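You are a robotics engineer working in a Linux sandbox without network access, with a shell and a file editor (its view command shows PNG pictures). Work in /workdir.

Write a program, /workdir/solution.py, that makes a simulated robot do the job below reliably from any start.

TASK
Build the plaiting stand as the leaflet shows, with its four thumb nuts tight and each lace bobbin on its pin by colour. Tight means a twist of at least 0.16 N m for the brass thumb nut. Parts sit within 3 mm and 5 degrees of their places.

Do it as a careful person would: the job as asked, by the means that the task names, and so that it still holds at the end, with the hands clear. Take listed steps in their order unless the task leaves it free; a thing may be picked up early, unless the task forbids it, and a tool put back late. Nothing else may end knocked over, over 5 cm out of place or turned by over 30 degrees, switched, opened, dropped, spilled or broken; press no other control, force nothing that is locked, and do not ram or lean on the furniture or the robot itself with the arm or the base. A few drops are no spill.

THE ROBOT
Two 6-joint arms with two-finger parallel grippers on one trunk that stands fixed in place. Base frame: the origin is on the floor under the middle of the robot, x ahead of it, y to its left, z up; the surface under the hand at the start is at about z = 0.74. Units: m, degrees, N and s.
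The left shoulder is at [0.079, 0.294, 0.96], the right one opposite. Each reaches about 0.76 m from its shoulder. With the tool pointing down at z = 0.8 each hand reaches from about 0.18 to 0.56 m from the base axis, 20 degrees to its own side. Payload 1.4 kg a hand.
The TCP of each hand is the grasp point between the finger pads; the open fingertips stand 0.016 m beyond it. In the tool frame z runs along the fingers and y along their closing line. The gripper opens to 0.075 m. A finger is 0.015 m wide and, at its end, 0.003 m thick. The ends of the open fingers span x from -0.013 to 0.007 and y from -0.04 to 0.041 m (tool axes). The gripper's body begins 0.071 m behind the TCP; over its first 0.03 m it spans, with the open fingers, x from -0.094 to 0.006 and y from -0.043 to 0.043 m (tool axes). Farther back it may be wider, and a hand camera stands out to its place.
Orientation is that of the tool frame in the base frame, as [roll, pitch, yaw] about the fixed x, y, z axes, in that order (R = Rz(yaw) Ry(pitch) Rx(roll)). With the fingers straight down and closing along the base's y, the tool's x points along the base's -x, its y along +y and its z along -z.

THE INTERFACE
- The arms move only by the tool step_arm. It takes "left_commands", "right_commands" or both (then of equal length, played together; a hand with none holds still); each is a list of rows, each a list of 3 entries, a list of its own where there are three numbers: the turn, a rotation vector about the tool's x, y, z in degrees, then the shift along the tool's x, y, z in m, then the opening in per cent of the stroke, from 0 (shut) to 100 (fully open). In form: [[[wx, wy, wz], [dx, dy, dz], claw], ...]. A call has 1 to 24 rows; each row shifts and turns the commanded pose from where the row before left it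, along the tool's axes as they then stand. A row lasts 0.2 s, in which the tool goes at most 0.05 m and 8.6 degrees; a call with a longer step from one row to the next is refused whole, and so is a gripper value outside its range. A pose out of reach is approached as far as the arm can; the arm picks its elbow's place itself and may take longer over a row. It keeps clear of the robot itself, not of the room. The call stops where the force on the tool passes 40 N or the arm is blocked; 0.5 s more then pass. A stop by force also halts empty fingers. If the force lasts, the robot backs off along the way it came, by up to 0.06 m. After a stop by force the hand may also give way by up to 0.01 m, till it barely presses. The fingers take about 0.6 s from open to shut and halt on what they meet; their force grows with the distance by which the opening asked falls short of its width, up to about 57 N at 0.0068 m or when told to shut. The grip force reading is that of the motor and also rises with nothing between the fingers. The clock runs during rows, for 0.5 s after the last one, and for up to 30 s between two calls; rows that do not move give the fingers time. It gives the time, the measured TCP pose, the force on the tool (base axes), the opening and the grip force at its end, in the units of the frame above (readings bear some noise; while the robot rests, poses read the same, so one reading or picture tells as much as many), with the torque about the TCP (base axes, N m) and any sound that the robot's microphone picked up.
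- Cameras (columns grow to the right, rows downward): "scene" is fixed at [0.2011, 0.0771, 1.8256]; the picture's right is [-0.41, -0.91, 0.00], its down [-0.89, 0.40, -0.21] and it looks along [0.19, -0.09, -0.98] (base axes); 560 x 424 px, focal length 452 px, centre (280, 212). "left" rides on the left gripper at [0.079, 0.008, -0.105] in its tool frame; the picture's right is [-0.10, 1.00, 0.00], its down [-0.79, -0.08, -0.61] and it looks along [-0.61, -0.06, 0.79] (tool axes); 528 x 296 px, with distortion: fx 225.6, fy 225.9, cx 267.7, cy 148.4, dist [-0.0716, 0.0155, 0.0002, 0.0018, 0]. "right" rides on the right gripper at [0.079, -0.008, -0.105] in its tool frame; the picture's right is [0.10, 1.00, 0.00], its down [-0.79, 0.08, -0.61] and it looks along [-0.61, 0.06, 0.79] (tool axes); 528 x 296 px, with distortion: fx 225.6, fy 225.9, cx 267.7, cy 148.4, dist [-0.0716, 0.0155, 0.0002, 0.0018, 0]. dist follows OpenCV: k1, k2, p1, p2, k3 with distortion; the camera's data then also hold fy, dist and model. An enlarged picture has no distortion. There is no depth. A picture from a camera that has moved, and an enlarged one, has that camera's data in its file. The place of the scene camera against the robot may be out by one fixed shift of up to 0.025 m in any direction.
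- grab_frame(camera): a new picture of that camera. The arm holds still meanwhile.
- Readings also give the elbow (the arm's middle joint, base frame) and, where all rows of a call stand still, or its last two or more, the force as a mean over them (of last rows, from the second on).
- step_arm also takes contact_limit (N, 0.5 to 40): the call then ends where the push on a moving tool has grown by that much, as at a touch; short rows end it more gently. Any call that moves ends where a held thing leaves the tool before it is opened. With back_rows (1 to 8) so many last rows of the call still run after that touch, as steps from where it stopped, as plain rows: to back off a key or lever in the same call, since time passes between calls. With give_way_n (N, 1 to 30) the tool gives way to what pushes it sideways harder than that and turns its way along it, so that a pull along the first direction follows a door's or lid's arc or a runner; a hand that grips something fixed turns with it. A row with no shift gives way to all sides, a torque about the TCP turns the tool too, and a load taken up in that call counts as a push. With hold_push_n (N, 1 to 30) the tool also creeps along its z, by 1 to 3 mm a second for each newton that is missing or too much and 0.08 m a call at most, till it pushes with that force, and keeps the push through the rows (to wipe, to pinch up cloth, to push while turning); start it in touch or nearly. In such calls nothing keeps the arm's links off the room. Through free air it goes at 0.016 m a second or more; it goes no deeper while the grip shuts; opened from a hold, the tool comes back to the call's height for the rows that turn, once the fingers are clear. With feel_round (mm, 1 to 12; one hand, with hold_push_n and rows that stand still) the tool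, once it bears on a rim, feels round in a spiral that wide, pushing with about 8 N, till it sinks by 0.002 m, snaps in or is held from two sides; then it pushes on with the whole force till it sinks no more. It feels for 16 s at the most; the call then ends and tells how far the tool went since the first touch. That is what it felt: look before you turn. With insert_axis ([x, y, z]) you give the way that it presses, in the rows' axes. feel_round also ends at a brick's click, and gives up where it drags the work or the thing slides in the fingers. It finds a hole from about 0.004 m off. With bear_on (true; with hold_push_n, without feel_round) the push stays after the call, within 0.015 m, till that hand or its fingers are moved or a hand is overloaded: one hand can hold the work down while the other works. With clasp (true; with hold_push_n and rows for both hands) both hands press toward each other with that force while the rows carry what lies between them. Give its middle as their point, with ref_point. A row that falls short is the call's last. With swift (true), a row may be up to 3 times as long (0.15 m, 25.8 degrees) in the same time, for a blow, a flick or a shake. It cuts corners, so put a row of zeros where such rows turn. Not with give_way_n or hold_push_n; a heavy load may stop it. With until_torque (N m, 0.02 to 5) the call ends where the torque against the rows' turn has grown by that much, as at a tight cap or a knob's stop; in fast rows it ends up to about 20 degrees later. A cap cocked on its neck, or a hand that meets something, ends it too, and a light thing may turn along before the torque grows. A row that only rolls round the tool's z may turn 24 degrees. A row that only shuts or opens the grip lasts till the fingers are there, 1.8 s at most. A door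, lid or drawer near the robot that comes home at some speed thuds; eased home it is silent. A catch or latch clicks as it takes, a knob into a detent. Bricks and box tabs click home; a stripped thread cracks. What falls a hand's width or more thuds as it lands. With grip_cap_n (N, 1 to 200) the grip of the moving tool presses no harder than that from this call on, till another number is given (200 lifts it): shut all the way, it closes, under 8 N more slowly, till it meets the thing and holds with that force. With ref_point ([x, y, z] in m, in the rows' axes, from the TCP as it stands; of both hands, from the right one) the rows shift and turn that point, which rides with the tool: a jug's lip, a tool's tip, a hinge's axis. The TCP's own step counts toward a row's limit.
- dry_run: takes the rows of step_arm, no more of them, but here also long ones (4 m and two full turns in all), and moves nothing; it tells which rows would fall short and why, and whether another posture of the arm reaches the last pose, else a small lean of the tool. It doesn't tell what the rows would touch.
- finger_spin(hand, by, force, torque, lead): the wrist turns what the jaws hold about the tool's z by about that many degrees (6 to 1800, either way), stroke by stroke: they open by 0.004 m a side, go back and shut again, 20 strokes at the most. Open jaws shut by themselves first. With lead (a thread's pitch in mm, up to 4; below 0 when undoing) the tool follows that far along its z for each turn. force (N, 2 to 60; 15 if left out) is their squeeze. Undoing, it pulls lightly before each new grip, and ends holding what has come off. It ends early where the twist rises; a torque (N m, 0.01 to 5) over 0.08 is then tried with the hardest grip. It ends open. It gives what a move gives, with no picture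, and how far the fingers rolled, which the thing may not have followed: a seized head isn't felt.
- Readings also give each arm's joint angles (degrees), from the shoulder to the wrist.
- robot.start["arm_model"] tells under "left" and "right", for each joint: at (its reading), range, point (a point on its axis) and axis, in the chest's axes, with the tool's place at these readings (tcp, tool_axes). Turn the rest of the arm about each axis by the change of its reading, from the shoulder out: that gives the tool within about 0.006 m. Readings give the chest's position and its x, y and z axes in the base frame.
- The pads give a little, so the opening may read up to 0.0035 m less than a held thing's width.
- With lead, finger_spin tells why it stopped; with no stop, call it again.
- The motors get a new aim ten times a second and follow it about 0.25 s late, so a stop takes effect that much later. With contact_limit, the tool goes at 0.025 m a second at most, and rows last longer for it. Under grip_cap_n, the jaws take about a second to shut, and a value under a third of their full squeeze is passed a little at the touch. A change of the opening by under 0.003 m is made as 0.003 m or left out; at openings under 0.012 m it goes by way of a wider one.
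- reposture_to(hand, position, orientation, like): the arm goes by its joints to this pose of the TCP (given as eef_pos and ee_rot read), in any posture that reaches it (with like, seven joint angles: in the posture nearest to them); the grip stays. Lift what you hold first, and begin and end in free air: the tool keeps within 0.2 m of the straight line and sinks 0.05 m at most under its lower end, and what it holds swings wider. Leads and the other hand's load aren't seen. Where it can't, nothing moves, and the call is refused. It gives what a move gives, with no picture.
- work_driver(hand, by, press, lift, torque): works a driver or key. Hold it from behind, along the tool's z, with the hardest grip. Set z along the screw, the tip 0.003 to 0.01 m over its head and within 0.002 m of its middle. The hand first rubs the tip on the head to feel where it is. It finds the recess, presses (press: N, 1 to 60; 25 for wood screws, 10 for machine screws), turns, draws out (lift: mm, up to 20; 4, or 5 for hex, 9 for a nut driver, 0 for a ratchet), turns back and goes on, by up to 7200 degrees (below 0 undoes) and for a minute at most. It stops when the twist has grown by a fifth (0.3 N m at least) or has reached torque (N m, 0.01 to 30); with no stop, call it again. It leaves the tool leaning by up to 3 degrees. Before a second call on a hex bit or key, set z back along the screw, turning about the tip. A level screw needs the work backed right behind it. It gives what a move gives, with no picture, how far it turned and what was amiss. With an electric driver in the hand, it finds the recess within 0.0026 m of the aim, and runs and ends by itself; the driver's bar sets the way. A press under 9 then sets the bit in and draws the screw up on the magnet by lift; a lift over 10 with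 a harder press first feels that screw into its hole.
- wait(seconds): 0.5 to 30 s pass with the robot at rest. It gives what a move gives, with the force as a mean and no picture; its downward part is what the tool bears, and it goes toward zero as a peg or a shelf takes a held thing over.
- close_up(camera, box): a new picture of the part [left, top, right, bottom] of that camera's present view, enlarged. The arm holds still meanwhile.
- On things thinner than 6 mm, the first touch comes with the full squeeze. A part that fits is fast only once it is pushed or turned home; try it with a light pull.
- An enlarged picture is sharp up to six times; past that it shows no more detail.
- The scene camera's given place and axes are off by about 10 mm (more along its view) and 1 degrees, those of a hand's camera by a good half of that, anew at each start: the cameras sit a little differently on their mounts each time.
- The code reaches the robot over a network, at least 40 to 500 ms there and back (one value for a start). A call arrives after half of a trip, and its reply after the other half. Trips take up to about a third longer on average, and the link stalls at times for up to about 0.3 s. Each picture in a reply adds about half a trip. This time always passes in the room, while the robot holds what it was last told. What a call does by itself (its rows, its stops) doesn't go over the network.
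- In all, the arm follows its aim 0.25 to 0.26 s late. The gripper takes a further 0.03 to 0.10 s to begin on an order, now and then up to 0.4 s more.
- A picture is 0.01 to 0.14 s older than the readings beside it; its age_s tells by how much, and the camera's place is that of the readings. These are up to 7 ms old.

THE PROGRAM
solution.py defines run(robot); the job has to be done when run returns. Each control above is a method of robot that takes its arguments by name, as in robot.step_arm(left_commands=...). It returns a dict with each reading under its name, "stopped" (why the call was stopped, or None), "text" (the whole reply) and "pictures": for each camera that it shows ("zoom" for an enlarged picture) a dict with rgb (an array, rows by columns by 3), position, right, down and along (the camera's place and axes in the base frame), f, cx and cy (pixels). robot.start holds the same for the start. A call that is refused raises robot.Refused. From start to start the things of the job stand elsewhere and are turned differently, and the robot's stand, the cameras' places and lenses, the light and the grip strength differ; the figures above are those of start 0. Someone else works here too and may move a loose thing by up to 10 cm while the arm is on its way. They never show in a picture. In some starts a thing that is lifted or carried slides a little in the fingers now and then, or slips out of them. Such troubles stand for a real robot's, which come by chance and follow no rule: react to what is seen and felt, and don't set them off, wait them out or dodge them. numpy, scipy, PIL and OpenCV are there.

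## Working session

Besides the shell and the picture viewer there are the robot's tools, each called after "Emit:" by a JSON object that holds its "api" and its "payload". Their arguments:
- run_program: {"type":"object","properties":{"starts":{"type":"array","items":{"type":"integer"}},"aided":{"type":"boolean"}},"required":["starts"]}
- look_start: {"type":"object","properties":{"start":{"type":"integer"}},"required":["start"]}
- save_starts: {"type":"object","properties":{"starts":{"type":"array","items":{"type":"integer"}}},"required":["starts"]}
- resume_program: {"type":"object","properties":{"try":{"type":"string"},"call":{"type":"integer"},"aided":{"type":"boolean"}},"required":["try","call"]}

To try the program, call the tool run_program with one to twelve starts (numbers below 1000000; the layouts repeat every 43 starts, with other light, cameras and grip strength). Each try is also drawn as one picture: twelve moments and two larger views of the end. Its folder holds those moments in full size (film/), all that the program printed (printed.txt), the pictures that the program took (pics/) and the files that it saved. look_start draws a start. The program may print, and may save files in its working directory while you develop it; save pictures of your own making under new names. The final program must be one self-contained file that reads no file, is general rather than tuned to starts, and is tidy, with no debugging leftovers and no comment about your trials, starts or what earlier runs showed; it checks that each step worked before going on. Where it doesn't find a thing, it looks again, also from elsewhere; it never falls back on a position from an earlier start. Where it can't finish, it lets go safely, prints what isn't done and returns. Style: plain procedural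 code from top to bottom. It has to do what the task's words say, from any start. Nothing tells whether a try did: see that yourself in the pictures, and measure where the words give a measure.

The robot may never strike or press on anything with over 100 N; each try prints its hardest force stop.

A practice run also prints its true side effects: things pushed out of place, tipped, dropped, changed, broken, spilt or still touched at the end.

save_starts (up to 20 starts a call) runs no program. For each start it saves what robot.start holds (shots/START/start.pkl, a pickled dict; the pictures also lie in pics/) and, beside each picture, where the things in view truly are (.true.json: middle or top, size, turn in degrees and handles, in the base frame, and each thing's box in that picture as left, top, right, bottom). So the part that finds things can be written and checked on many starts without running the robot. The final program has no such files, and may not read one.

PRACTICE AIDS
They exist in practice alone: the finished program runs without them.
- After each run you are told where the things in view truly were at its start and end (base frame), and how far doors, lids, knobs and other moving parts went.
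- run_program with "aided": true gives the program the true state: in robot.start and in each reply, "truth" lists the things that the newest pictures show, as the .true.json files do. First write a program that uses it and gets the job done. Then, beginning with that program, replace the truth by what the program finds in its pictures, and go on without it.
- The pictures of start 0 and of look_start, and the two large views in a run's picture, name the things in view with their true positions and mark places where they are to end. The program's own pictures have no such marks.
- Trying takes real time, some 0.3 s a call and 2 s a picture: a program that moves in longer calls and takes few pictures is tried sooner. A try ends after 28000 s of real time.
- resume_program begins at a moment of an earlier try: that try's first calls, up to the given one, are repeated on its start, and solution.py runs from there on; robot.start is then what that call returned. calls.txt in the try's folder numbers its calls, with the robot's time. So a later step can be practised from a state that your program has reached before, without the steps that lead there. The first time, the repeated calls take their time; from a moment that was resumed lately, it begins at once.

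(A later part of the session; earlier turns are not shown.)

```bash
cd /workdir/src; wc -l *.py; cat a_base.py b_vision.py
```

```text
  272 a_base.py
  271 b_vision.py
   12 build.py
  120 c_shapes.py
  140 d_world.py
   45 dbg.py
  131 e_calib.py
  202 f_find.py
  129 g_grip.py
  311 h_place.py
   89 i_nuts.py
  112 j_job.py
 1834 total
"""Builds the plaiting stand: weights, legs, top, thumb nuts, lace guide and bobbins.

Every part is found by fitting its outline to the hand cameras' pictures. The arms are first
calibrated on the stand's foot. One hand works at a time, while the other is parked.
Poses are 4 x 4 matrices in the base frame; shapes are written in millimetres.
"""
import functools
import itertools
from types import SimpleNamespace as Record

import cv2
import numpy as np
from scipy.optimize import least_squares, linear_sum_assignment
from scipy.spatial import ConvexHull
from scipy.spatial.transform import Rotation

MM = 0.001
DEG = np.pi / 180
UP = np.array([0.0, 0.0, 1.0])
DOWN = np.diag([-1.0, 1.0, -1.0])
SIDE = {"left": 1.0, "right": -1.0}
OTHER = {"left": "right", "right": "left"}

S = Record()    # what is known of the stand and the loose parts
ARM = {}        # what is known of each arm


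class Trouble(Exception):
    """A step did not work."""


# ---------------------------------------------------------------- poses

def pose(R=np.eye(3), p=(0, 0, 0)):
    T = np.eye(4)
    T[:3, :3], T[:3, 3] = R, p
    return T


def shift(x=0.0, y=0.0, z=0.0):
    return pose(p=(x, y, z))


def rx(a):
    c, s = np.cos(a * DEG), np.sin(a * DEG)
    return np.array([[1, 0, 0], [0, c, -s], [0, s, c]])


def ry(a):
    c, s = np.cos(a * DEG), np.sin(a * DEG)
    return np.array([[c, 0, s], [0, 1, 0], [-s, 0, c]])


def rz(a):
    c, s = np.cos(a * DEG), np.sin(a * DEG)
    return np.array([[c, -s, 0], [s, c, 0], [0, 0, 1]])


def turn(w):
    return cv2.Rodrigues(np.array(w, float))[0]


def rotvec(R):
    return Rotation.from_matrix(R).as_rotvec()


def inv(T):
    return pose(T[:3, :3].T, -T[:3, :3].T @ T[:3, 3])


def act(T, P):
    return np.asarray(P, float) @ T[:3, :3].T + T[:3, 3]


def nudge(T, d):
    """T shifted by d[:3] and turned by d[3:] about its own origin, in base axes."""
    return pose(turn(d[3:]) @ T[:3, :3], T[:3, 3] + d[:3])


def gap(A, B):
    """The nudge that takes B to A."""
    return np.r_[A[:3, 3] - B[:3, 3], rotvec(A[:3, :3] @ B[:3, :3].T)]


def length(v):
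    return float(np.linalg.norm(v))


def heading(v):
    return np.arctan2(v[1], v[0]) / DEG


def lean(T):
    return np.arccos(np.clip(T[2, 2], -1, 1)) / DEG


def is_lying(T):
    return bool(lean(T) > 50)


def tool_pose(p, yaw=0.0, tilt=0.0):
    """Fingers down, then tilted to point away along the heading yaw."""
    return pose(rz(yaw) @ ry(-tilt) @ DOWN, p)


# ---------------------------------------------------------------- kinematics

LIMITS = np.array([[-148, 173], [-88, 118], [22, 175], [-88, 88], [2, 178], [-118, 118.0]])
UPPER_ARM, FOREARM, WRIST, HAND = 0.264, np.array([0.245, 0, 0.06]), 0.074, np.array([0.044, 0, 0.1663])


def chain(hand, q):
    """Elbow, wrist and tool pose for the joint angles q."""
    s = SIDE[hand]
    R = rz(-s * q[0])
    shoulder = ARM[hand].base + 0.02 * R[:, 0]
    R = R @ ry(q[1])
    elbow = shoulder + UPPER_ARM * R[:, 2]
    R = R @ ry(q[2] - 90)
    wrist = elbow + R @ FOREARM
    R = R @ ry(q[3] - 90)
    p = wrist - WRIST * R[:, 2]
    R = R @ rx(s * (q[4] - 90)) @ rz(s * q[5]) @ DOWN
    return elbow, wrist, pose(R, p + R @ HAND)


def forward(hand, q):
    return chain(hand, q)[2]


def joints(hand, T):
    """Joint angles for the tool pose T; beyond its reach the arm is taken as stretched."""
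    s = SIDE[hand]
    w = T[:3, 3] - T[:3, :3] @ HAND - ARM[hand].base
    swing = heading(w)
    M = rz(-swing) @ T[:3, :3] @ DOWN
    pitch = np.arctan2(M[0, 2], M[2, 2]) / DEG
    roll = -np.arcsin(np.clip(M[1, 2], -1, 1)) / DEG
    spin = heading((ry(pitch) @ rx(roll)).T @ M[:, 0])
    r = np.hypot(w[0], w[1]) - 0.02 + WRIST * np.sin(pitch * DEG)
    z = w[2] + WRIST * np.cos(pitch * DEG)
    a, b, d = UPPER_ARM, length(FOREARM), max(np.hypot(r, z), 0.02)
    q2 = (np.arctan2(r, z) - np.arccos(np.clip((a * a + d * d - b * b) / (2 * a * d), -1, 1))) / DEG
    q3 = 180 - np.arccos(np.clip((a * a + b * b - d * d) / (2 * a * b), -1, 1)) / DEG + heading(FOREARM[[0, 2]])
    return np.array([-s * swing, q2, q3, pitch - q2 - q3 + 180, 90 + s * roll, s * spin])


def room(hand, T):
    """Degrees left to the nearest joint limit at the tool pose T; below zero out of reach."""
    q = joints(hand, T) - ARM[hand].offset
    return min((q - LIMITS[:, 0]).min(), (LIMITS[:, 1] - q).min())


def bearing(hand, p):
    return heading(np.asarray(p)[:2] - ARM[hand].base[:2])


# ---------------------------------------------------------------- moving the arms

STICTION = np.array([0.15, 0.5, 0.3, 0.2, 0.15, 0.2])   # degrees by which each joint trails its aim
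STROKE = 0.075


def note(reply):
    """Takes over the readings of a reply."""
    S.reply = reply
    for hand, arm in ARM.items():
        R = Rotation.from_euler("xyz", reply[hand + "_ee_rot"], degrees=True).as_matrix()
        arm.read = joints(hand, pose(R, reply[hand + "_eef_pos"]))
        arm.gap = reply[hand + "_finger_gap"]
    return reply


def tool(hand):
    return forward(hand, ARM[hand].read + ARM[hand].offset)


def camera(hand):
    return tool(hand) @ ARM[hand].mount


def holds(hand):
    """Whether the fingers still stand as far apart as when they took their part."""
    return ARM[hand].gap > ARM[hand].held - 5 * MM


def row(A, B, opening):
    D = inv(A) @ B
    return [(rotvec(D[:3, :3]) / DEG).tolist(), D[:3, 3].tolist(), float(np.clip(100 * opening / STROKE, 0, 100))]


def drive(hand, path, opening=None, free=True, **options):
    """Plays tool poses as rows, each joint led by its stiction. Returns why it stopped, if it did.

    A move through free air also tells how far the arm rests from its aim."""
    arm, rows = ARM[hand], []
    if opening not in (None, arm.opening):
        arm.opening, rows = opening, [row(np.eye(4), np.eye(4), opening)]
    last, aims, way = arm.read, [], np.zeros(6)
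    for T in path:
        q = joints(hand, T) - arm.offset
        step = q - last
        if np.abs(step).max() > 1e-6:
            way = np.clip(step / (0.1 * np.abs(step).max() + 0.02), -1, 1)
        aims.append(q + STICTION * way)
        last = q
    before = forward(hand, arm.aim)
    for q in aims:
        for T in line(before, forward(hand, q), 0.048, 8.3):
            rows.append(row(before, T, arm.opening))
            before = T
    for first in range(0, len(rows), 24):
        stopped = note(S.robot.step_arm(**{hand + "_commands": rows[first:first + 24]}, **options))["stopped"]
        if stopped:
            log("   stop:", hand, stopped)  #DBG
            arm.aim = arm.read.copy()
        if arm.part and not holds(hand):
            raise Trouble(f"the {arm.part.kind.name} has left the fingers")
        if stopped:
            return stopped
    arm.aim = aims[-1]
    if free:
        aim = arm.aim + 0.3 * np.abs(way) * (arm.read + STICTION * way - arm.aim)
        arm.aim = np.clip(aim, arm.read - STICTION - 0.6, arm.read + STICTION + 0.6)
    return None


def line(A, B, step=0.045, twist=8.0):
    d = gap(B, A)
    n = int(max(1, np.ceil(length(d[:3]) / step), np.ceil(length(d[3:]) / (twist * DEG))))
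    return [nudge(A, d * k / n) for k in range(1, n + 1)]


def swing(hand, A, B, step):
    """The way from A to B on which all joints turn evenly."""
    a, b = joints(hand, A), joints(hand, B)
    n = int(max(length(A[:3, 3] - B[:3, 3]) / step, np.abs(b - a).max() * 0.005 / step)) + 1
    return [forward(hand, a + (b - a) * k / n) for k in range(1, n + 1)]


def eased(hand, way, step):
    """Rows along the poses of way that gather speed, go step metres each, and slow down."""
    Q = np.array([joints(hand, T) for T in way])
    moved = np.linalg.norm(np.diff([T[:3, 3] for T in way], axis=0), axis=1)
    done = np.r_[0, np.cumsum(np.maximum(moved, np.abs(np.diff(Q, axis=0)).max(1) * 0.006) + 1e-9)]
    n = int(done[-1] / step) + (3 if done[-1] > step / 2 else 1)
    speed = np.minimum(np.minimum(np.arange(1, n + 1) / 2, np.arange(n, 0, -1) / 3), 1)
    return [forward(hand, [np.interp(d, done, q) for q in Q.T]) for d in done[-1] * np.cumsum(speed) / speed.sum()]


def glide(hand, goal, step=0.01, opening=None, **options):
    """A straight move of the tool."""
    start = tool(hand)
    return drive(hand, eased(hand, [start] + line(start, goal, 0.005, 2), step), opening, **options)


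def stand_still(hand, rows=1, opening=None, **options):
    arm = ARM[hand]
    if opening is not None:
        arm.opening = opening
    still = [row(np.eye(4), np.eye(4), arm.opening)] * rows
    return note(S.robot.step_arm(**{hand + "_commands": still}, **options))


def settle(hand, goal, across, upright=2.0 * MM, tries=5):
    """Repeats a small move until the tool is near enough to goal. Returns how far it is off sideways."""
    for attempt in range(tries + 1):
        miss = gap(tool(hand), goal)
        if attempt == tries or length(miss[:2]) < across and abs(miss[2]) < upright and length(miss[3:]) < 1.2 * DEG:
            return length(miss[:2])
        log("      settle", (miss / np.repeat([MM, DEG], 3)).round(1))  #DBG
        drive(hand, [goal])


# ---------------------------------------------------------------- shapes
# A shape is a list of pieces (form, weight, numbers). Pieces with a weight are looked for as edges
# in pictures; rods, boxes and hulls are solid, and hide what lies behind them.

def ring(r, z, x=0, y=0, w=1.0):
    return [("ring", w, x * MM, y * MM, z * MM, r * MM)]


def rod(r, z0, z1, x=0, y=0, w=1.0):
    return [("rod", w, x * MM, y * MM, z0 * MM, z1 * MM, r * MM)]


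def edge(a, b, w=1.0):
    return [("edge", w, np.array(a) * MM, np.array(b) * MM)]


def frame(hx, hy, z, x=0, y=0, w=1.0):
    c = [(x + hx, y + hy, z), (x - hx, y + hy, z), (x - hx, y - hy, z), (x + hx, y - hy, z)]
    return sum((edge(c[i], c[i - 1], w) for i in range(4)), [])


def box(hx, hy, z0, z1, x=0, y=0):
    return [("box", 0, x * MM, y * MM, z0 * MM, z1 * MM, hx * MM, hy * MM)]


def hull(points):
    return [("hull", 0, np.unique(ConvexHull(np.array(points) * MM).equations.round(6), axis=0))]


def shifted(shape, p):
    moves = {"edge": (p, p), "ring": (*p, 0), "rod": (*p, p[2], 0), "box": (*p, p[2], 0, 0)}
    return [(form, w, *(v + d for v, d in zip(a, moves[form]))) for form, w, *a in shape]


def outline(shape, eye, step):
    """Points along the shape's edges as seen from eye, with their directions and weights."""
    P, D, W = [], [], []
    for form, w, *a in shape:
        if not w:
            continue
        if form == "ring":
            x, y, z, r = a
            n = max(8, int(2 * np.pi * r / step))
            t = (np.arange(n) + 0.5) * 2 * np.pi / n
            P.append(np.column_stack([x + r * np.cos(t), y + r * np.sin(t), np.full(n, z)]))
            D.append(np.column_stack([-np.sin(t), np.cos(t), 0 * t]))
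        elif form == "edge":
            span = a[1] - a[0]
            n = max(1, int(length(span) / step))
            P.append(a[0] + np.outer(np.arange(1, n + 1) / (n + 1), span))
            D.append(np.tile(span / length(span), (n, 1)))
        else:
            x, y, z0, z1, r = a
            v = eye - [x, y, z0]
            n = max(1, int((z1 - z0) * length(v[:2]) / length(v) / step))
            t = np.arctan2(v[1], v[0]) + np.repeat([-1, 1], n) * np.arccos(r / max(r, length(v[:2])))
            z = np.tile(z0 + (z1 - z0) * np.arange(1, n + 1) / (n + 1), 2)
            P.append(np.column_stack([x + r * np.cos(t), y + r * np.sin(t), z]))
            D.append(np.tile(UP, (2 * n, 1)))
        W.append(np.full(len(P[-1]), w))
    return np.vstack(P), np.vstack(D), np.concatenate(W)


def hidden(shape, eye, P, grow):
    """Which of the points P the shape's solids, grown a little, hide from eye."""
    out = np.zeros(len(P), bool)
    d = eye - P + 1e-9
    for form, _, *a in shape:
        if form == "hull":
            rate = d @ a[0][:, :3].T
            t = (grow - a[0][:, 3] - P @ a[0][:, :3].T) / rate
            lo, hi = np.where(rate < 0, t, 0).max(1), np.where(rate > 0, t, 1).min(1)
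        elif form in ("rod", "box"):
            q = P - [a[0], a[1], 0]
            ends = [((a[2] - grow - q[:, 2]) / d[:, 2], (a[3] + grow - q[:, 2]) / d[:, 2])]
            if form == "box":
                ends += [((-a[4 + k] - grow - q[:, k]) / d[:, k], (a[4 + k] + grow - q[:, k]) / d[:, k]) for k in (0, 1)]
            else:
                flat = (d[:, :2] ** 2).sum(1)
                mid = -(q[:, :2] * d[:, :2]).sum(1) / flat
                half = np.sqrt(np.maximum(mid ** 2 - ((q[:, :2] ** 2).sum(1) - (a[4] + grow) ** 2) / flat, 0))
                ends.append((mid - half, mid + half))
            lo, hi = np.min(ends, 1).max(0), np.max(ends, 1).min(0)
        else:
            continue
        out |= np.minimum(hi, 1) > np.maximum(lo, 0)
    return out


# ---------------------------------------------------------------- pictures and edge fitting

def stated_pose(picture):
    u, _, v = np.linalg.svd(np.column_stack([picture["right"], picture["down"], picture["along"]]))
    return pose(u @ v, picture["position"])


def snap(hand, target, width):
    """An enlarged picture that shows about width metres round the point target."""
    arm = ARM[hand]
    p = act(inv(camera(hand)), target)
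    xy = p[:2] / max(p[2], 0.02)
    lens = arm.lens
    r2 = min(xy @ xy, 2.0)
    middle = xy * (1 + lens["dist"][0] * r2 + lens["dist"][1] * r2 * r2) * lens["f"] + [lens["cx"], lens["cy"]]
    size = np.array(lens["rgb"].shape[1::-1], float)
    half = size / 2 * np.clip(width / max(p[2], 0.02) * lens["f"] / size[0], 1 / 6, 1)
    middle = np.clip(middle, half, size - half)
    corners = np.round(np.r_[middle - half, middle + half]).astype(int).tolist()
    got = S.robot.close_up(camera=hand, box=corners)["pictures"]["zoom"]
    hands = [(gripper(round(ARM[h].gap, 3)), tool(h)) for h in ARM]
    return Record(img=got["rgb"].astype(np.float32), f=got["f"], c=np.array([got["cx"], got["cy"]]) - 0.5,
                  hand=hand, read=arm.read.copy(), eye=camera(hand), hands=hands, fields={})


def pixels(pic, P):
    Q = act(inv(pic.eye), P)
    return Q[..., :2] / np.maximum(Q[..., 2:], 1e-3) * pic.f + pic.c


def inside(pic, uv, rim=3):
    return ((uv > rim) & (uv < np.array(pic.img.shape[1::-1]) - 1 - rim)).all(-1)


def sample(img, uv):
    flat = np.asarray(uv, np.float32).reshape(-1, 2)
    padded = np.vstack([flat, np.zeros((-len(flat) % 256, 2), np.float32)])
    out = cv2.remap(img, padded.reshape(-1, 256, 2), None, cv2.INTER_LINEAR, borderMode=cv2.BORDER_REPLICATE)
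    return out.reshape(len(padded), -1)[:len(flat)].reshape(*uv.shape[:-1], -1)


def unhidden(pic, X, others):
    ok = np.ones(len(X), bool)
    for shape, T in others:
        back = inv(T)
        ok[ok] = ~hidden(shape, act(back, pic.eye[:3, 3]), act(back, X[ok]), 0.7 * MM)
    return ok


def share_shown(shape, T, pic, others):
    """How much of the shape's outline lies in the picture and is not hidden."""
    return len(visible(shape, T, pic, 4, list(others) + pic.hands)[0]) / (len(visible(shape, T, pic, 4, [], -999)[0]) + 1)


def visible(shape, T, pic, spacing, others, rim=3):
    """The shape's edge points that the picture shows: places, pixels, normals and weights."""
    eye = act(inv(T), pic.eye[:3, 3])
    P, D, W = outline(shape, eye, spacing * length(eye) / pic.f)
    X = act(T, P)
    uv = pixels(pic, X)
    ok = inside(pic, uv, rim)
    ok[ok] = ~hidden(shape, eye, P[ok], -0.15 * MM)
    ok[ok] = unhidden(pic, X[ok], others)
    t = pixels(pic, X[ok] + 1e-4 * D[ok] @ T[:3, :3].T) - uv[ok]
    n = np.column_stack([-t[:, 1], t[:, 0]]) / (np.linalg.norm(t, axis=1)[:, None] + 1e-9)
    return X[ok], uv[ok], n, W[ok]


def edge_field(pic, blur):
    """Local edge direction as a doubled angle, of about unit size on clear edges."""
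    if blur not in pic.fields:
        g = cv2.GaussianBlur(pic.img, (0, 0), 0.8)
        gx, gy = cv2.Sobel(g, -1, 1, 0) / 8, cv2.Sobel(g, -1, 0, 1) / 8
        xx, yy, xy = (gx * gx).sum(2), (gy * gy).sum(2), (gx * gy).sum(2)
        F = np.dstack([xx - yy, 2 * xy]) / (xx + yy + (1.5 + 0.03 * g.mean(2)) ** 2)[..., None]
        F = cv2.GaussianBlur(F, (0, 0), blur) * np.sqrt(1 + 0.4 * blur ** 2)
        F /= np.maximum(1, np.linalg.norm(F, axis=2))[..., None]
        F[[0, -1]] = F[:, [0, -1]] = 0
        pic.fields[blur] = F.astype(np.float32)
    return pic.fields[blur]


def grid(half, step, a=(1, 0, 0), b=(0, 1, 0)):
    k = np.arange(-int(half / step), int(half / step) + 1) * step
    return (k[:, None, None] * np.array(a, float) + k[None, :, None] * np.array(b, float)).reshape(-1, 3)


def scan(shape, T, pic, shifts, blur, others=(), spacing=6):
    """How well the outline lies on the picture's edges, for each shift of the pose T."""
    X, _, n, W = visible(shape, T, pic, spacing, others, -20)
    if len(X) < 8:
        return np.zeros(len(shifts))
    want = np.column_stack([n[:, 0] ** 2 - n[:, 1] ** 2, 2 * n[:, 0] * n[:, 1]]) * (W / W.sum())[:, None]
    Q = act(inv(pic.eye), X).astype(np.float32)[None] + (shifts @ pic.eye[:3, :3]).astype(np.float32)[:, None]
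    got = sample(edge_field(pic, blur), Q[..., :2] / Q[..., 2:] * np.float32(pic.f) + pic.c.astype(np.float32))
    return got.reshape(len(shifts), -1) @ want.ravel().astype(np.float32)


def find_edges(pic, uv, n, reach):
    """For each point: how far along its normal the best edge lies, and how clear that is."""
    k = np.arange(-int(reach) - 3, int(reach) + 4)
    along = np.array([-1.5, 0, 1.5])[:, None] * np.column_stack([n[:, 1], -n[:, 0]])[:, None, None]
    P = sample(pic.img, uv[:, None, None] + k[:, None, None] * n[:, None, None] + along).mean(2)
    level = P.mean((1, 2), keepdims=True) + 1
    P = level / 1.6 * (P / level) ** 1.6    # nearer to linear light, in which blur does not shift an edge
    g = np.linalg.norm(2 * (P[:, 3:-1] - P[:, 1:-3]) + P[:, 4:] - P[:, :-4], axis=2) / 8
    k, a, b, c = k[3:-3], g[:, :-2], g[:, 1:-1], g[:, 2:]
    score = np.where((b >= a) & (b > c), np.sqrt(b) * np.exp(-(k / reach) ** 2), 0)
    i, j = np.arange(len(uv)), score.argmax(1)
    a, b, c = a[i, j], b[i, j], c[i, j]
    clear = b * b / (b * b + (1.5 + 0.02 * level.ravel()) ** 2)
    return k[j] + np.clip(0.5 * (a - c) / np.minimum(a - 2 * b + c, -1e-6), -0.5, 0.5), clear * (score[i, j] > 0)


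def fit(shape, T, pics, doubt, reaches=(6, 4, 3, 2), others=(), axes=np.eye(3), start=np.zeros(3)):
    """Moves the pose T, at first by start, till the outline lies on the pictures' edges.

    doubt is how far the pose may be off, in mm and degrees along and about the axes.
    Returns the pose and the share of the outline that was found."""
    prior, T, both = T, shift(*start) @ T, np.kron(np.eye(2), axes)
    trust = both @ np.diag((np.asarray(doubt) * np.repeat([MM, DEG], 3)) ** -2.0) @ both.T
    for reach in reaches:
        J, miss, weight, total = [], [], [], 0.0
        for pic in pics:
            X, uv, n, W = visible(shape, T, pic, 4, list(others) + pic.hands)
            if len(X):
                off, clear = find_edges(pic, uv, n, reach)
                Q = act(inv(pic.eye), X)
                g = np.column_stack([n, -(n * Q[:, :2]).sum(1) / Q[:, 2]]) * (pic.f / Q[:, 2:]) @ pic.eye[:3, :3].T
                J.append(np.hstack([g, np.cross(X - T[:3, 3], g)]))
                miss.append(off)
                weight.append(W * clear)
                total += W.sum()
        if total < 8:
            return T, 0.0
        J, miss, weight, d = np.vstack(J), np.concatenate(miss), np.concatenate(weight), np.zeros(6)
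        pull = trust @ gap(prior, T)
        shared = max(0.3, 0.1 * MM * np.median(np.linalg.norm(J[:, :3], axis=1)))   # pixels of error common to all points
        for scale in np.maximum(reach / np.array([1, 1.5, 2, 3, 3]), 1.0):
            w = weight / (1 + ((miss - J @ d) / scale) ** 2) ** 2 / ((1.5 * scale) ** 2 + shared ** 2 * weight.sum())
            d = np.linalg.solve(J.T @ (J * w[:, None]) + trust, J.T @ (w * miss) + pull)
        T = nudge(T, d)
    return T, float(weight @ np.exp(-0.5 * (miss - J @ d) ** 2) / total)


def peaks(scores, shifts, count, apart):
    """The best shifts that lie at least apart from each other."""
    scores, out = scores.copy(), []
    for _ in range(count):
        i = scores.argmax()
        if scores[i] <= 0:
            break
        out.append((float(scores[i]), shifts[i]))
        scores[np.linalg.norm(shifts - shifts[i], axis=1) < apart] = 0
    return out


def locate(shape, T, pics, doubt, reach, others=(), axes=np.eye(3)):
    """Searches reach metres round the pose T across the first picture, then fits in all."""
    pic = pics[0]
    ray = T[:3, 3] - pic.eye[:3, 3]
    pixel = length(ray) / pic.f
    a = np.cross(ray, pic.eye[:3, 1])
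    a /= length(a)
    blur = 2.0 if reach < 50 * pixel else 3.0
    shifts = grid(reach, max(blur * pixel, reach / 30), a, np.cross(ray, a) / length(ray))
    scores = scan(shape, T, pic, shifts, blur, list(others) + pic.hands)
    best = fit(shape, T, pics, doubt, (5, 4, 3, 2, 2), others, axes)
    for score, d in peaks(scores, shifts, 3, 6 * pixel):
        if score > 0.7 * scores.max():
            got = fit(shape, T, pics, doubt, (10, 7, 5, 3, 2, 2), others, axes, d)
            best = max(best, got, key=lambda g: g[1])
    return best


def colour(pic, X, others=()):
    """The median colour at those of the points X that the picture shows."""
    uv = pixels(pic, X)
    ok = inside(pic, uv) & unhidden(pic, X, list(others) + pic.hands)
    return np.median(sample(pic.img, uv[ok]), axis=0) + 1 if ok.sum() > 2 else None
```

```bash
cd /workdir/src; cat c_shapes.py d_world.py e_calib.py
```

```text
# ---------------------------------------------------------------- the gripper

TIP = np.array([7, 0, 16]) * MM    # midway between the fingertips' corners
FINGER = [(16, -6, 2.6), (-12, -32, 7.6), (-35, -60, 17.3), (-56, -94, 28), (-70, -94, 28)]   # z, far x, thickness


def gripper_blocks(opening):
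    """Fingers and body, each as 2 x 2 x 2 corners in the tool frame, in mm."""
    blocks = [[[[(x, side * (opening / MM / 2 + y), z) for x in (7, far)] for y in (0, thick)]
               for z, far, thick in FINGER[i:i + 2]] for i in range(len(FINGER) - 1) for side in (1, -1)]
    return np.array(blocks + [[[[(x, y, z) for x in (7, -94)] for y in (-48, 48)] for z in (-66, -101)]])


@functools.lru_cache(None)
def gripper(opening):
    return sum((hull(block.reshape(8, 3)) for block in gripper_blocks(opening)), rod(32, -200, -101, -44))


@functools.lru_cache(None)
def gripper_balls(opening):
    """Balls (x, y, z, radius) that cover the hand and its camera."""
    balls = [(-44, 0, z, 34) for z in (-110, -135, -160, -185)] + [(x, 0, -118, 9) for x in (5, 20, 35, 50, 65)]
    balls += [(86, y, -114, 19) for y in (-8, 8)]
    for block in gripper_blocks(opening):
        step = 4 if block[0, 0, 0, 2] > 0 else 10
        counts = [int(np.abs(np.diff(block, axis=k)).max() / step) + 2 for k in range(3)]
        a, b, c = (np.linspace([1, 0], [0, 1], n) for n in counts)
        lattice = np.einsum("ai,bj,ck,ijkd->abcd", a, b, c, block)
        skin = np.ones(counts, bool)
        skin[1:-1, 1:-1, 1:-1] = False
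        balls += [(*p, 0) for p in lattice[skin]]
    return np.array(balls) * MM


def fingertips(opening):
    shape = []
    for side in (1, -1):
        corners = [(7, 12.0, -22), (7, 7.6, -11.6), (7, 2.6, 16), (7, 0.43, 16), (-6.2, 0.43, 16), (-20.1, 0.43, 0)]
        corners = [(x, side * (opening / MM / 2 + y), z) for x, y, z in corners]
        for a, b in zip(corners, corners[1:]):
            shape += edge(a, b, 1.0 if a[2] != b[2] else 4.0)
    return shape


# ---------------------------------------------------------------- the parts

TABLE_Z, BOARD_Z, FOOT_Z, TOP_Z = 0.740, 0.754, 0.7847, 0.8987
CORNERS = [(34, 34), (-34, 34), (-34, -34), (34, -34)]
PINS = [(72 * np.cos(a * DEG), 72 * np.sin(a * DEG)) for a in np.arange(22.5, 360, 45)]
PIN_COLOURS = ["teal", "orange", "orange", "red", "red", "black", "black", "teal"]   # the label is at -x


def pin(r, tip, z0, z1, x=0, y=0, w=1.0):
    return rod(r, z0, z1 - 1.5, x, y, w=0.3 * w) + rod(tip, z0, z1, x, y, w=0) + ring(tip, z1, x, y, w=2 * w)


def leg(z=0.0, x=0, y=0):
    """A leg whose lower shoulder is at the height z."""
    shape = (box(9, 9, z, z + 100, x, y) + frame(8.9, 8.9, z + 100, x, y) + frame(9, 9, z, x, y)
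             + pin(2.95, 2.05, z + 100, z + 124, x, y) + box(6, 6, z - 12.5, z, x, y))
    for a, b in itertools.product((8.9, -8.9), repeat=2):
        shape += edge((x + a, y + b, z), (x + a, y + b, z + 100), w=0.4)
    return shape


def tenon(z):
    return sum((edge((a, b, z), (a, b, z - 12.5)) for a, b in itertools.product((6, -6), repeat=2)), frame(6, 6, z - 12.5, w=0.5))


def bobbin():
    shape = rod(12.3, -14.1, 14.1, w=0.6)
    for end in (1, -1):
        shape += rod(12.9, *sorted((14.1 * end, 17 * end)), w=0) + ring(12.9, 16.7 * end, w=0.6)
        shape += ring(12.9, 14.1 * end, w=0.3) + ring(10.3, 17 * end) + ring(4.5, 17 * end) + ring(3.3, 16.9 * end)
    return shape


def washer(r, bevel, hole, half):
    shape = rod(r, bevel - half, half - bevel, w=0.6) + rod(r - bevel, -half, half, w=0)
    for end in (1, -1):
        shape += ring(r, (half - bevel) * end, w=0.3) + ring(r - bevel, half * end) + ring(hole, half * end, w=1.5)
    return shape


BARE_FOOT = (frame(74.9, 74.9, 0, w=0.5) + box(75, 75, -30, 0) + pin(4, 2.84, 0, 30.2)
             + sum((frame(6.32, 6.32, 0, x, y) for x, y in CORNERS), []))
FOOT = BARE_FOOT + frame(8.1, 34.7, 0, -62.5)
LEGS = sum((leg(0, x, y) for x, y in CORNERS), [])
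RACK_YS = (78, 26, -26, -78)
RACK = frame(16, 102.5, 14) + frame(16, 102.5, 0, w=0.4) + box(16, 102.5, 0, 14)
FULL_RACK = sum((leg(14, 0, y) for y in RACK_YS), RACK)
BOARD = box(168, 363, -14, 0, -130, 226)
PEGS = sum((rod(5, 0, 4, -194, y, w=0) for y in (360, 413, 465, 517)), rod(6, 0, 4, -235, 107, w=0) + rod(6, 0, 4, -235, 184, w=0))
WALL = box(900, 50, 0, 900, 0, -490)
SLAB = box(125, 460, 845, 895, 42)    # the robot's own front
WEIGHT = washer(19, 0.55, 4.82, 6)
NUT = washer(10.5, 0.85, 3.9, 6)
BOBBIN = bobbin()
DISC = ring(83.1, 7, w=0.3) + ring(85.1, 5, w=0.3) + rod(85.1, -5, 5, w=0) + rod(83.1, -7, 7, w=0) + ring(26.15, 7)
TOP = sum([ring(3.6, 7, x, y, w=2) for x, y in CORNERS] + [pin(3, 2, 7, 25, x, y) for x, y in PINS], DISC)
GUIDE = (ring(28, 10.5, w=0.4) + ring(29, 9.5, w=0.8) + ring(12, 10.2) + rod(29, 2.5, 9.5) + rod(28, 2.5, 10.5, w=0)
         + ring(29, 2.5, w=0.4) + rod(25.5, -8.5, 2.5, w=0.6) + ring(25.5, -8.5, w=0.3) + ring(12, -10.2)
         + rod(23.5, -10.5, 2.5, w=0))


def kind(name, count, shape, radius, half, width, grips, aside=0, square=False, flips=False):
    """Sizes in mm. width is what the jaws hold, grips are heights of the fingertips over the middle."""
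    return Record(name=name, count=count, shape=shape, radius=radius * MM, half=half * MM, width=width * MM,
                  grips=np.array(grips) * MM, aside=aside * MM, square=square, flips=flips)


KINDS = {k.name: k for k in (
    kind("top", 1, TOP, 85, 7, 59.5, [-4], aside=54.8, square=True),
    kind("leg", 4, leg(-55), 9, 69, 18, [0, 14, 28], square=True),
    kind("guide", 1, GUIDE, 29, 10.5, 58, [3.3]),
    kind("weight", 2, WEIGHT, 19, 6, 38, [-4.3], flips=True),
    kind("bobbin", 8, BOBBIN, 12.9, 17, 25.5, [-5, 3], flips=True),
    kind("nut", 4, NUT, 10.5, 6, 21, [-4.3], flips=True))}


# ---------------------------------------------------------------- keeping clear of things

def things(*without):
    """Shapes and poses of all that stands about, without the given parts and what the hands hold."""
    gone = without + tuple(arm.part for arm in ARM.values())
    fixed = [(SLAB + box(900, 900, 0, TABLE_Z / MM), np.eye(4))]
    fixed += [(FOOT, S.foot)] * (S.foot is not None) + [(RACK + BOARD, S.rack)] * (S.rack is not None)
    return fixed + [(p.kind.shape, p.T) for p in S.parts if not any(p is g for g in gone)]


def solids(*without):
    """The things' rods and boxes as arrays: axes, middles, half sizes and the radii round them."""
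    R, middle, half, radius = [], [], [], []
    for shape, T in things(*without) + S.keep_off:
        for form, _, *a in shape:
            if form in ("rod", "box"):
                R.append(T[:3, :3])
                middle.append(act(T, (a[0], a[1], (a[2] + a[3]) / 2)))
                half.append((a[4:] if form == "box" else [0, 0]) + [(a[3] - a[2]) / 2])
                radius.append(a[4] if form == "rod" else 0)
    return [np.array(v, np.float32) for v in (R, middle, half, radius)]


def distances(world, P):
    R, middle, half, radius = world
    q = np.abs((P.astype(np.float32) - middle[:, None]) @ R) - half[:, None]
    side = np.hypot(np.maximum(q[..., 0], 0), np.maximum(q[..., 1], 0)) + np.minimum(q[..., :2].max(2), 0) - radius[:, None]
    return np.hypot(np.maximum(side, 0), np.maximum(q[..., 2], 0)) + np.minimum(np.maximum(side, q[..., 2]), 0)


def clearance(world, balls):
    """The least room between the balls and the solids, as far as it is under 3 cm."""
    middle = balls[:, :3].mean(0)
    size = (np.linalg.norm(balls[:, :3] - middle, axis=1) + balls[:, 3]).max()
    near = distances(world, middle[None])[:, 0] < size + 0.03
    if not near.any():
        return 0.03
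    return min(0.03, float((distances([v[near] for v in world], balls[:, :3]) - balls[:, 3]).min()))


def part_balls(k, T):
    rim = np.array([(np.cos(a), np.sin(a), 0) for a in np.arange(0, 360, 360 / (12 + k.radius // 0.004)) * DEG])
    P = [rim * k.radius * r + [0, 0, z] for r in (1, 0.6) for z in np.linspace(-k.half, k.half, int(k.half / 0.008) + 2)]
    return np.pad(act(T, np.vstack(P)), ((0, 0), (0, 1)))


def room_around(hand, T, world, opening, load=np.zeros((0, 4))):
    """The clearance of the hand at the pose T, of the balls it carries, and of its forearm."""
    balls = np.vstack([gripper_balls(round(opening, 3)), load])
    balls[:, :3] = act(T, balls[:, :3])
    elbow, wrist, _ = chain(hand, joints(hand, T))
    forearm = np.pad(np.linspace(wrist, elbow, 6), ((0, 0), (0, 1)), constant_values=0.045)
    return min(clearance(world, balls), clearance(world, forearm))


def within_reach(hand, T):
    """T, drawn toward the shoulder as far as the arm needs."""
    inward = -rz(bearing(hand, T[:3, 3]))[:, 0]
    drawn = (shift(*inward * d) @ T for d in np.arange(0, 0.3, 0.005))
    return next((X for X in drawn if room(hand, X) > 2), None)


def route(hand, start, goal, opening):
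    """The lowest way up, across and down that stays clear of all things, as its three stretches."""
    arm, world = ARM[hand], solids()
    load = part_balls(arm.part.kind, arm.hold) if arm.part else np.zeros((0, 4))
    free = lambda T: room_around(hand, T, world, opening, load)
    ends = [min(free(T), 0.016) - 1.5 * MM for T in (start, goal)]
    best = -0.008, None
    for z in np.arange(min(start[2, 3], goal[2, 3]), max(start[2, 3], goal[2, 3], 0.95) + 0.15, 0.015):
        A, B = (T if z <= T[2, 3] else within_reach(hand, shift(z=z - T[2, 3]) @ T) for T in (start, goal))
        if A is None or B is None:
            break
        spare = np.inf
        for path, need in ((swing(hand, A, B, 0.015), 0.016), (line(start, A, 0.01), ends[0]), (line(B, goal, 0.01), ends[1])):
            for T in path:
                if spare > best[0]:
                    spare = min(spare, free(T) - need)
        if spare > best[0]:
            best = spare, (A, B)
        if spare >= 0:
            break
    return best[1]


def travel(hand, goal, opening=None):
    """Takes the hand to the pose goal on a clear way."""
    arm, start = ARM[hand], tool(hand)
    opening = arm.opening if opening is None or arm.part else opening
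    via = route(hand, start, goal, arm.gap if arm.part else max(opening, arm.gap))
    if via is None:
        raise Trouble(f"no clear way for the {hand} hand")
    A, B = via
    step = 0.025 if arm.part else 0.04
    ways = [[start] + line(start, A, 0.01), [A] + swing(hand, A, B, 0.01), [B] + line(B, goal, 0.01)]
    up, across, down = (eased(hand, way, step) if length(gap(way[0], way[-1])) > 1e-6 else [] for way in ways)
    if up and opening > arm.opening:
        stopped = drive(hand, up) or drive(hand, across + down + [goal], opening)
    else:
        stopped = drive(hand, up + across + down + [goal], opening)
    if stopped or length(gap(tool(hand), goal)[:3]) > 0.015:
        raise Trouble(f"the {hand} hand did not get through")


def take_turn(hand):
    """Parks the other hand, so that this one has the table to itself."""
    other = OTHER[hand]
    rest = tool_pose([0.24, 0.385 * SIDE[other], 1.0], 0, 5)
    if length(gap(tool(other), rest)[:3]) > 0.02:
        travel(other, rest, STROKE)


# ---------------------------------------------------------------- looking at a place

def view_pose(hand, target, yaw, tilt, distance, rise=16.0):
    """A tool pose whose camera sees target from distance, rise degrees clear of the fingertips."""
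    T = tool_pose(np.zeros(3), yaw, tilt)
    eye = T @ ARM[hand].mount
    ray = eye[:3, :3] @ [0, -np.sin(rise * DEG), np.cos(rise * DEG)]
    return shift(*(target - distance * ray - eye[:3, 3])) @ T


def go_and_see(target, distance, hands=tuple(SIDE), aside=0, slant=0, without=()):
    """Brings a camera to see target, as nearly as can be from the side and at the slant asked for."""
    world, cover, options = solids(), things(*without), []
    for hand, turned, tilt, farther in itertools.product(hands, range(-90, 91, 15), range(-10, 51, 10), (0, 0.03, 0.06, 0.1)):
        T = view_pose(hand, target, bearing(hand, target) + turned, tilt, distance + farther)
        if room(hand, T) > 4:
            cost = abs(turned - aside) / 4 + abs(tilt - slant) + 300 * farther + 50 * length(target - ARM[hand].base)
            options.append((cost, hand, T))
    for _, hand, T in sorted(options, key=lambda o: o[0]):
        eye = Record(eye=T @ ARM[hand].mount)
        if unhidden(eye, target + grid(0.01, 0.01) + 3 * MM * UP, cover).mean() > 0.7:
            if room_around(hand, T, world, STROKE) > 0.02:
                take_turn(hand)
                travel(hand, T, STROKE)
                return hand
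    raise Trouble("a place cannot be seen")


# ---------------------------------------------------------------- calibrating the arms on the foot

def begin(robot):
    S.robot, S.parts, S.foot, S.rack, S.dropped = robot, [], None, None, None
    S.keep_off = [(box(600, 900, 0, 895, 700) + box(900, 50, 0, 1600, 0, -555), np.eye(4))]
    for hand in SIDE:
        base = np.array(robot.start["arm_model"][hand]["point"][0]) * [1, 1, 0] + robot.start["chest position"]
        ARM[hand] = Record(base=base, offset=np.zeros(6), opening=STROKE, part=None, views=[], tips=[])
    note(robot.start)
    for hand, arm in ARM.items():
        arm.lens = robot.start["pictures"][hand]
        arm.mount = arm.given_mount = inv(tool(hand)) @ stated_pose(arm.lens)
        arm.aim = arm.read.copy()


def adjust():
    """Joint offsets, camera mounts and the foot's place that best explain all views of foot and fingers."""
    spread = np.r_[np.tile([1, 1.5, 2.5, 2.5, 2, 3, 4 * MM, 4 * MM, 4 * MM, 0.5 * DEG, 0.5 * DEG, 0.5 * DEG], 2),
                   0.1, 0.1, 1.0]

    def unpack(x):
        x = x * spread
        for hand, own in zip(SIDE, (x[:12], x[12:24])):
            ARM[hand].offset = own[:6]
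            ARM[hand].mount = ARM[hand].given_mount @ nudge(np.eye(4), own[6:])
        return nudge(S.foot, np.r_[x[24:26], 0, 0, 0, x[26]])

    def misses(x):
        foot = unpack(x)
        seen = [gap(forward(hand, read + arm.offset) @ arm.mount @ X, foot) / np.repeat([MM, 0.2 * DEG], 3)
                for hand, arm in ARM.items() for read, X, _ in arm.views]
        seen += [(act(arm.mount, tip) - TIP) / (0.5 * MM) for arm in ARM.values() for tip in arm.tips]
        return np.concatenate([x] + [m / np.sqrt(np.sqrt(1 + m @ m / 12)) for m in seen])

    S.foot = unpack(least_squares(misses, np.zeros(27), max_nfev=15).x)


def view_fingers(hand):
    """Finds the fingertips in their camera's picture, for the calibration."""
    arm, T = ARM[hand], tool(hand)
    pic = snap(hand, T[:3, 3], 0.13)
    pic.img, pic.hands = 255 * (pic.img / 255) ** 0.6, []
    far = T[:3, 3] - pic.eye[:3, 3]
    seen, share = max((locate(fingertips(arm.gap), shift(*far * k) @ T, [pic], [6, 6, 6, 0.4, 0.4, 0.4], 0.015)
                       for k in (-0.06, -0.03, 0, 0.03, 0.06)), key=lambda g: g[1])
    log("fingers", hand, round(share, 2), np.round(act(inv(T) @ seen, TIP) / MM - TIP / MM, 1))  #DBG
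    show("fingers", [pic], [(fingertips(arm.gap), seen)])  #DBG
    if share > 0.7:
        arm.tips.append(act(inv(pic.eye) @ seen, TIP))


def search_foot(pic):
    """The foot's pose in a wide picture, if it is there."""
    found = []
    centre = pic.eye[:3, 3] + pic.eye[:3, :3] @ [0, -0.2, 1] * 0.3
    for x, y, yaw, z in itertools.product((-0.07, 0.07), (-0.14, 0, 0.14), range(0, 90, 6), (-0.015, 0.015)):
        T, shifts = pose(rz(yaw), (centre[0] + x, centre[1] + y, FOOT_Z + z)), grid(0.07, 0.005)
        scores = scan(BARE_FOOT, T, pic, shifts, 3.0, spacing=7)
        found.append((scores.max(), shift(*shifts[scores.argmax()]) @ T))
    best = None, 0.0
    for _, T in sorted(found, key=lambda f: -f[0])[:8]:
        best = max(best, fit(BARE_FOOT, T, [pic], [20, 20, 20, 4, 4, 6], (10, 8, 6, 4, 3, 3, 2)), key=lambda g: g[1])
    log("search_foot", best[1])  #DBG
    return best[0] if best[1] > 0.7 else None


def add_view(hand, pic, seen):
    ARM[hand].views.append((pic.read, inv(pic.eye) @ seen, pic))
    adjust()


def find_foot():
    for x, y in ((0.47, 0.07), (0.42, 0.15), (0.45, -0.05), (0.55, 0.1), (0.35, 0.05), (0.5, 0.25), (0.45, -0.2)):
        target = np.array([x, y, FOOT_Z])
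        hand = go_and_see(target, 0.32, slant=10)
        pic = snap(hand, target, 0.5)
        seen = search_foot(pic)
        if seen is not None:
            S.foot = pose(rz(heading(seen[:3, 0])), [*seen[:2, 3], FOOT_Z])
            return add_view(hand, pic, seen)
    raise Trouble("the stand's foot is not to be found")


def view_foot(hand):
    """Fits the foot in a new picture and, if it is clear, adds that view to the calibration."""
    reach = 0.02 if ARM[hand].views else 0.05
    pic = snap(hand, S.foot[:3, 3], 0.26 + 2 * reach)
    best = S.foot, 0.0
    for yaw, far in itertools.product((0, -5, 5), (0, -0.05, 0.05)):
        start = nudge(S.foot, np.r_[(S.foot[:3, 3] - pic.eye[:3, 3]) * far, 0, 0, yaw * DEG])
        best = max(best, locate(BARE_FOOT, start, [pic], [20, 20, 20, 5, 5, 5], reach), key=lambda g: g[1])
        if best[1] > 0.85:
            break
    log("view_foot", hand, round(best[1], 2), np.round(gap(best[0], S.foot) / np.repeat([MM, DEG], 3), 1))  #DBG
    show("foot", [pic], [(BARE_FOOT, best[0])])  #DBG
    if best[1] > 0.72:
        add_view(hand, pic, best[0])


def label_side():
    """By how much the foot's frame has to be turned for the white label to lie toward -x."""
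    patch = np.array([(-62.5 + x, y, 0) for x in (-6, 6) for y in range(-32, 33, 4)]) * MM
    brightness = []
    for quarter in range(4):
        seen = [colour(pic, act(pic.eye @ X @ pose(rz(90 * quarter)), patch)) for arm in ARM.values() for _, X, pic in arm.views]
        brightness.append(np.median([c.min() for c in seen if c is not None] or [0]))
    log("label", brightness)  #DBG
    if max(brightness) < 1.5 * sorted(brightness)[-2]:
        raise Trouble("the foot's label is not to be seen")
    return pose(rz(90 * np.argmax(brightness)))


def calibrate():
    find_foot()
    for hand in SIDE:
        for aside, slant, distance in ((0, 15, 0.3), (50, 5, 0.25), (45, 35, 0.32), (0, 35, 0.26), (-45, 35, 0.32),
                                       (-50, 5, 0.25), (0, 0, 0.22)):
            go_and_see(S.foot[:3, 3], distance, [hand], aside, slant)
            view_foot(hand)
            if len(ARM[hand].tips) < 3:
                view_fingers(hand)
        if len(ARM[hand].views) < 3:
            raise Trouble(f"the {hand} camera does not see the foot well")
    adjust()
    for hand, arm in ARM.items(): log(hand, "rms", np.sqrt(np.mean([(gap(forward(hand, r + arm.offset) @ arm.mount @ X, S.foot) / np.repeat([MM, DEG], 3)) ** 2 for r, X, _ in arm.views], 0)).round(2))  #DBG
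    S.foot = S.foot @ label_side()
    for arm in ARM.values(): arm.views = []  #DBG
    log("foot", S.foot[:3, 3], heading(S.foot[:3, 0]))  #DBG
    for hand in SIDE: log(hand, ARM[hand].offset.round(2), (gap(ARM[hand].mount, ARM[hand].given_mount) / np.repeat([MM, DEG], 3)).round(2), [((act(ARM[hand].mount, t) - TIP) / MM).round(1) for t in ARM[hand].tips])  #DBG
```

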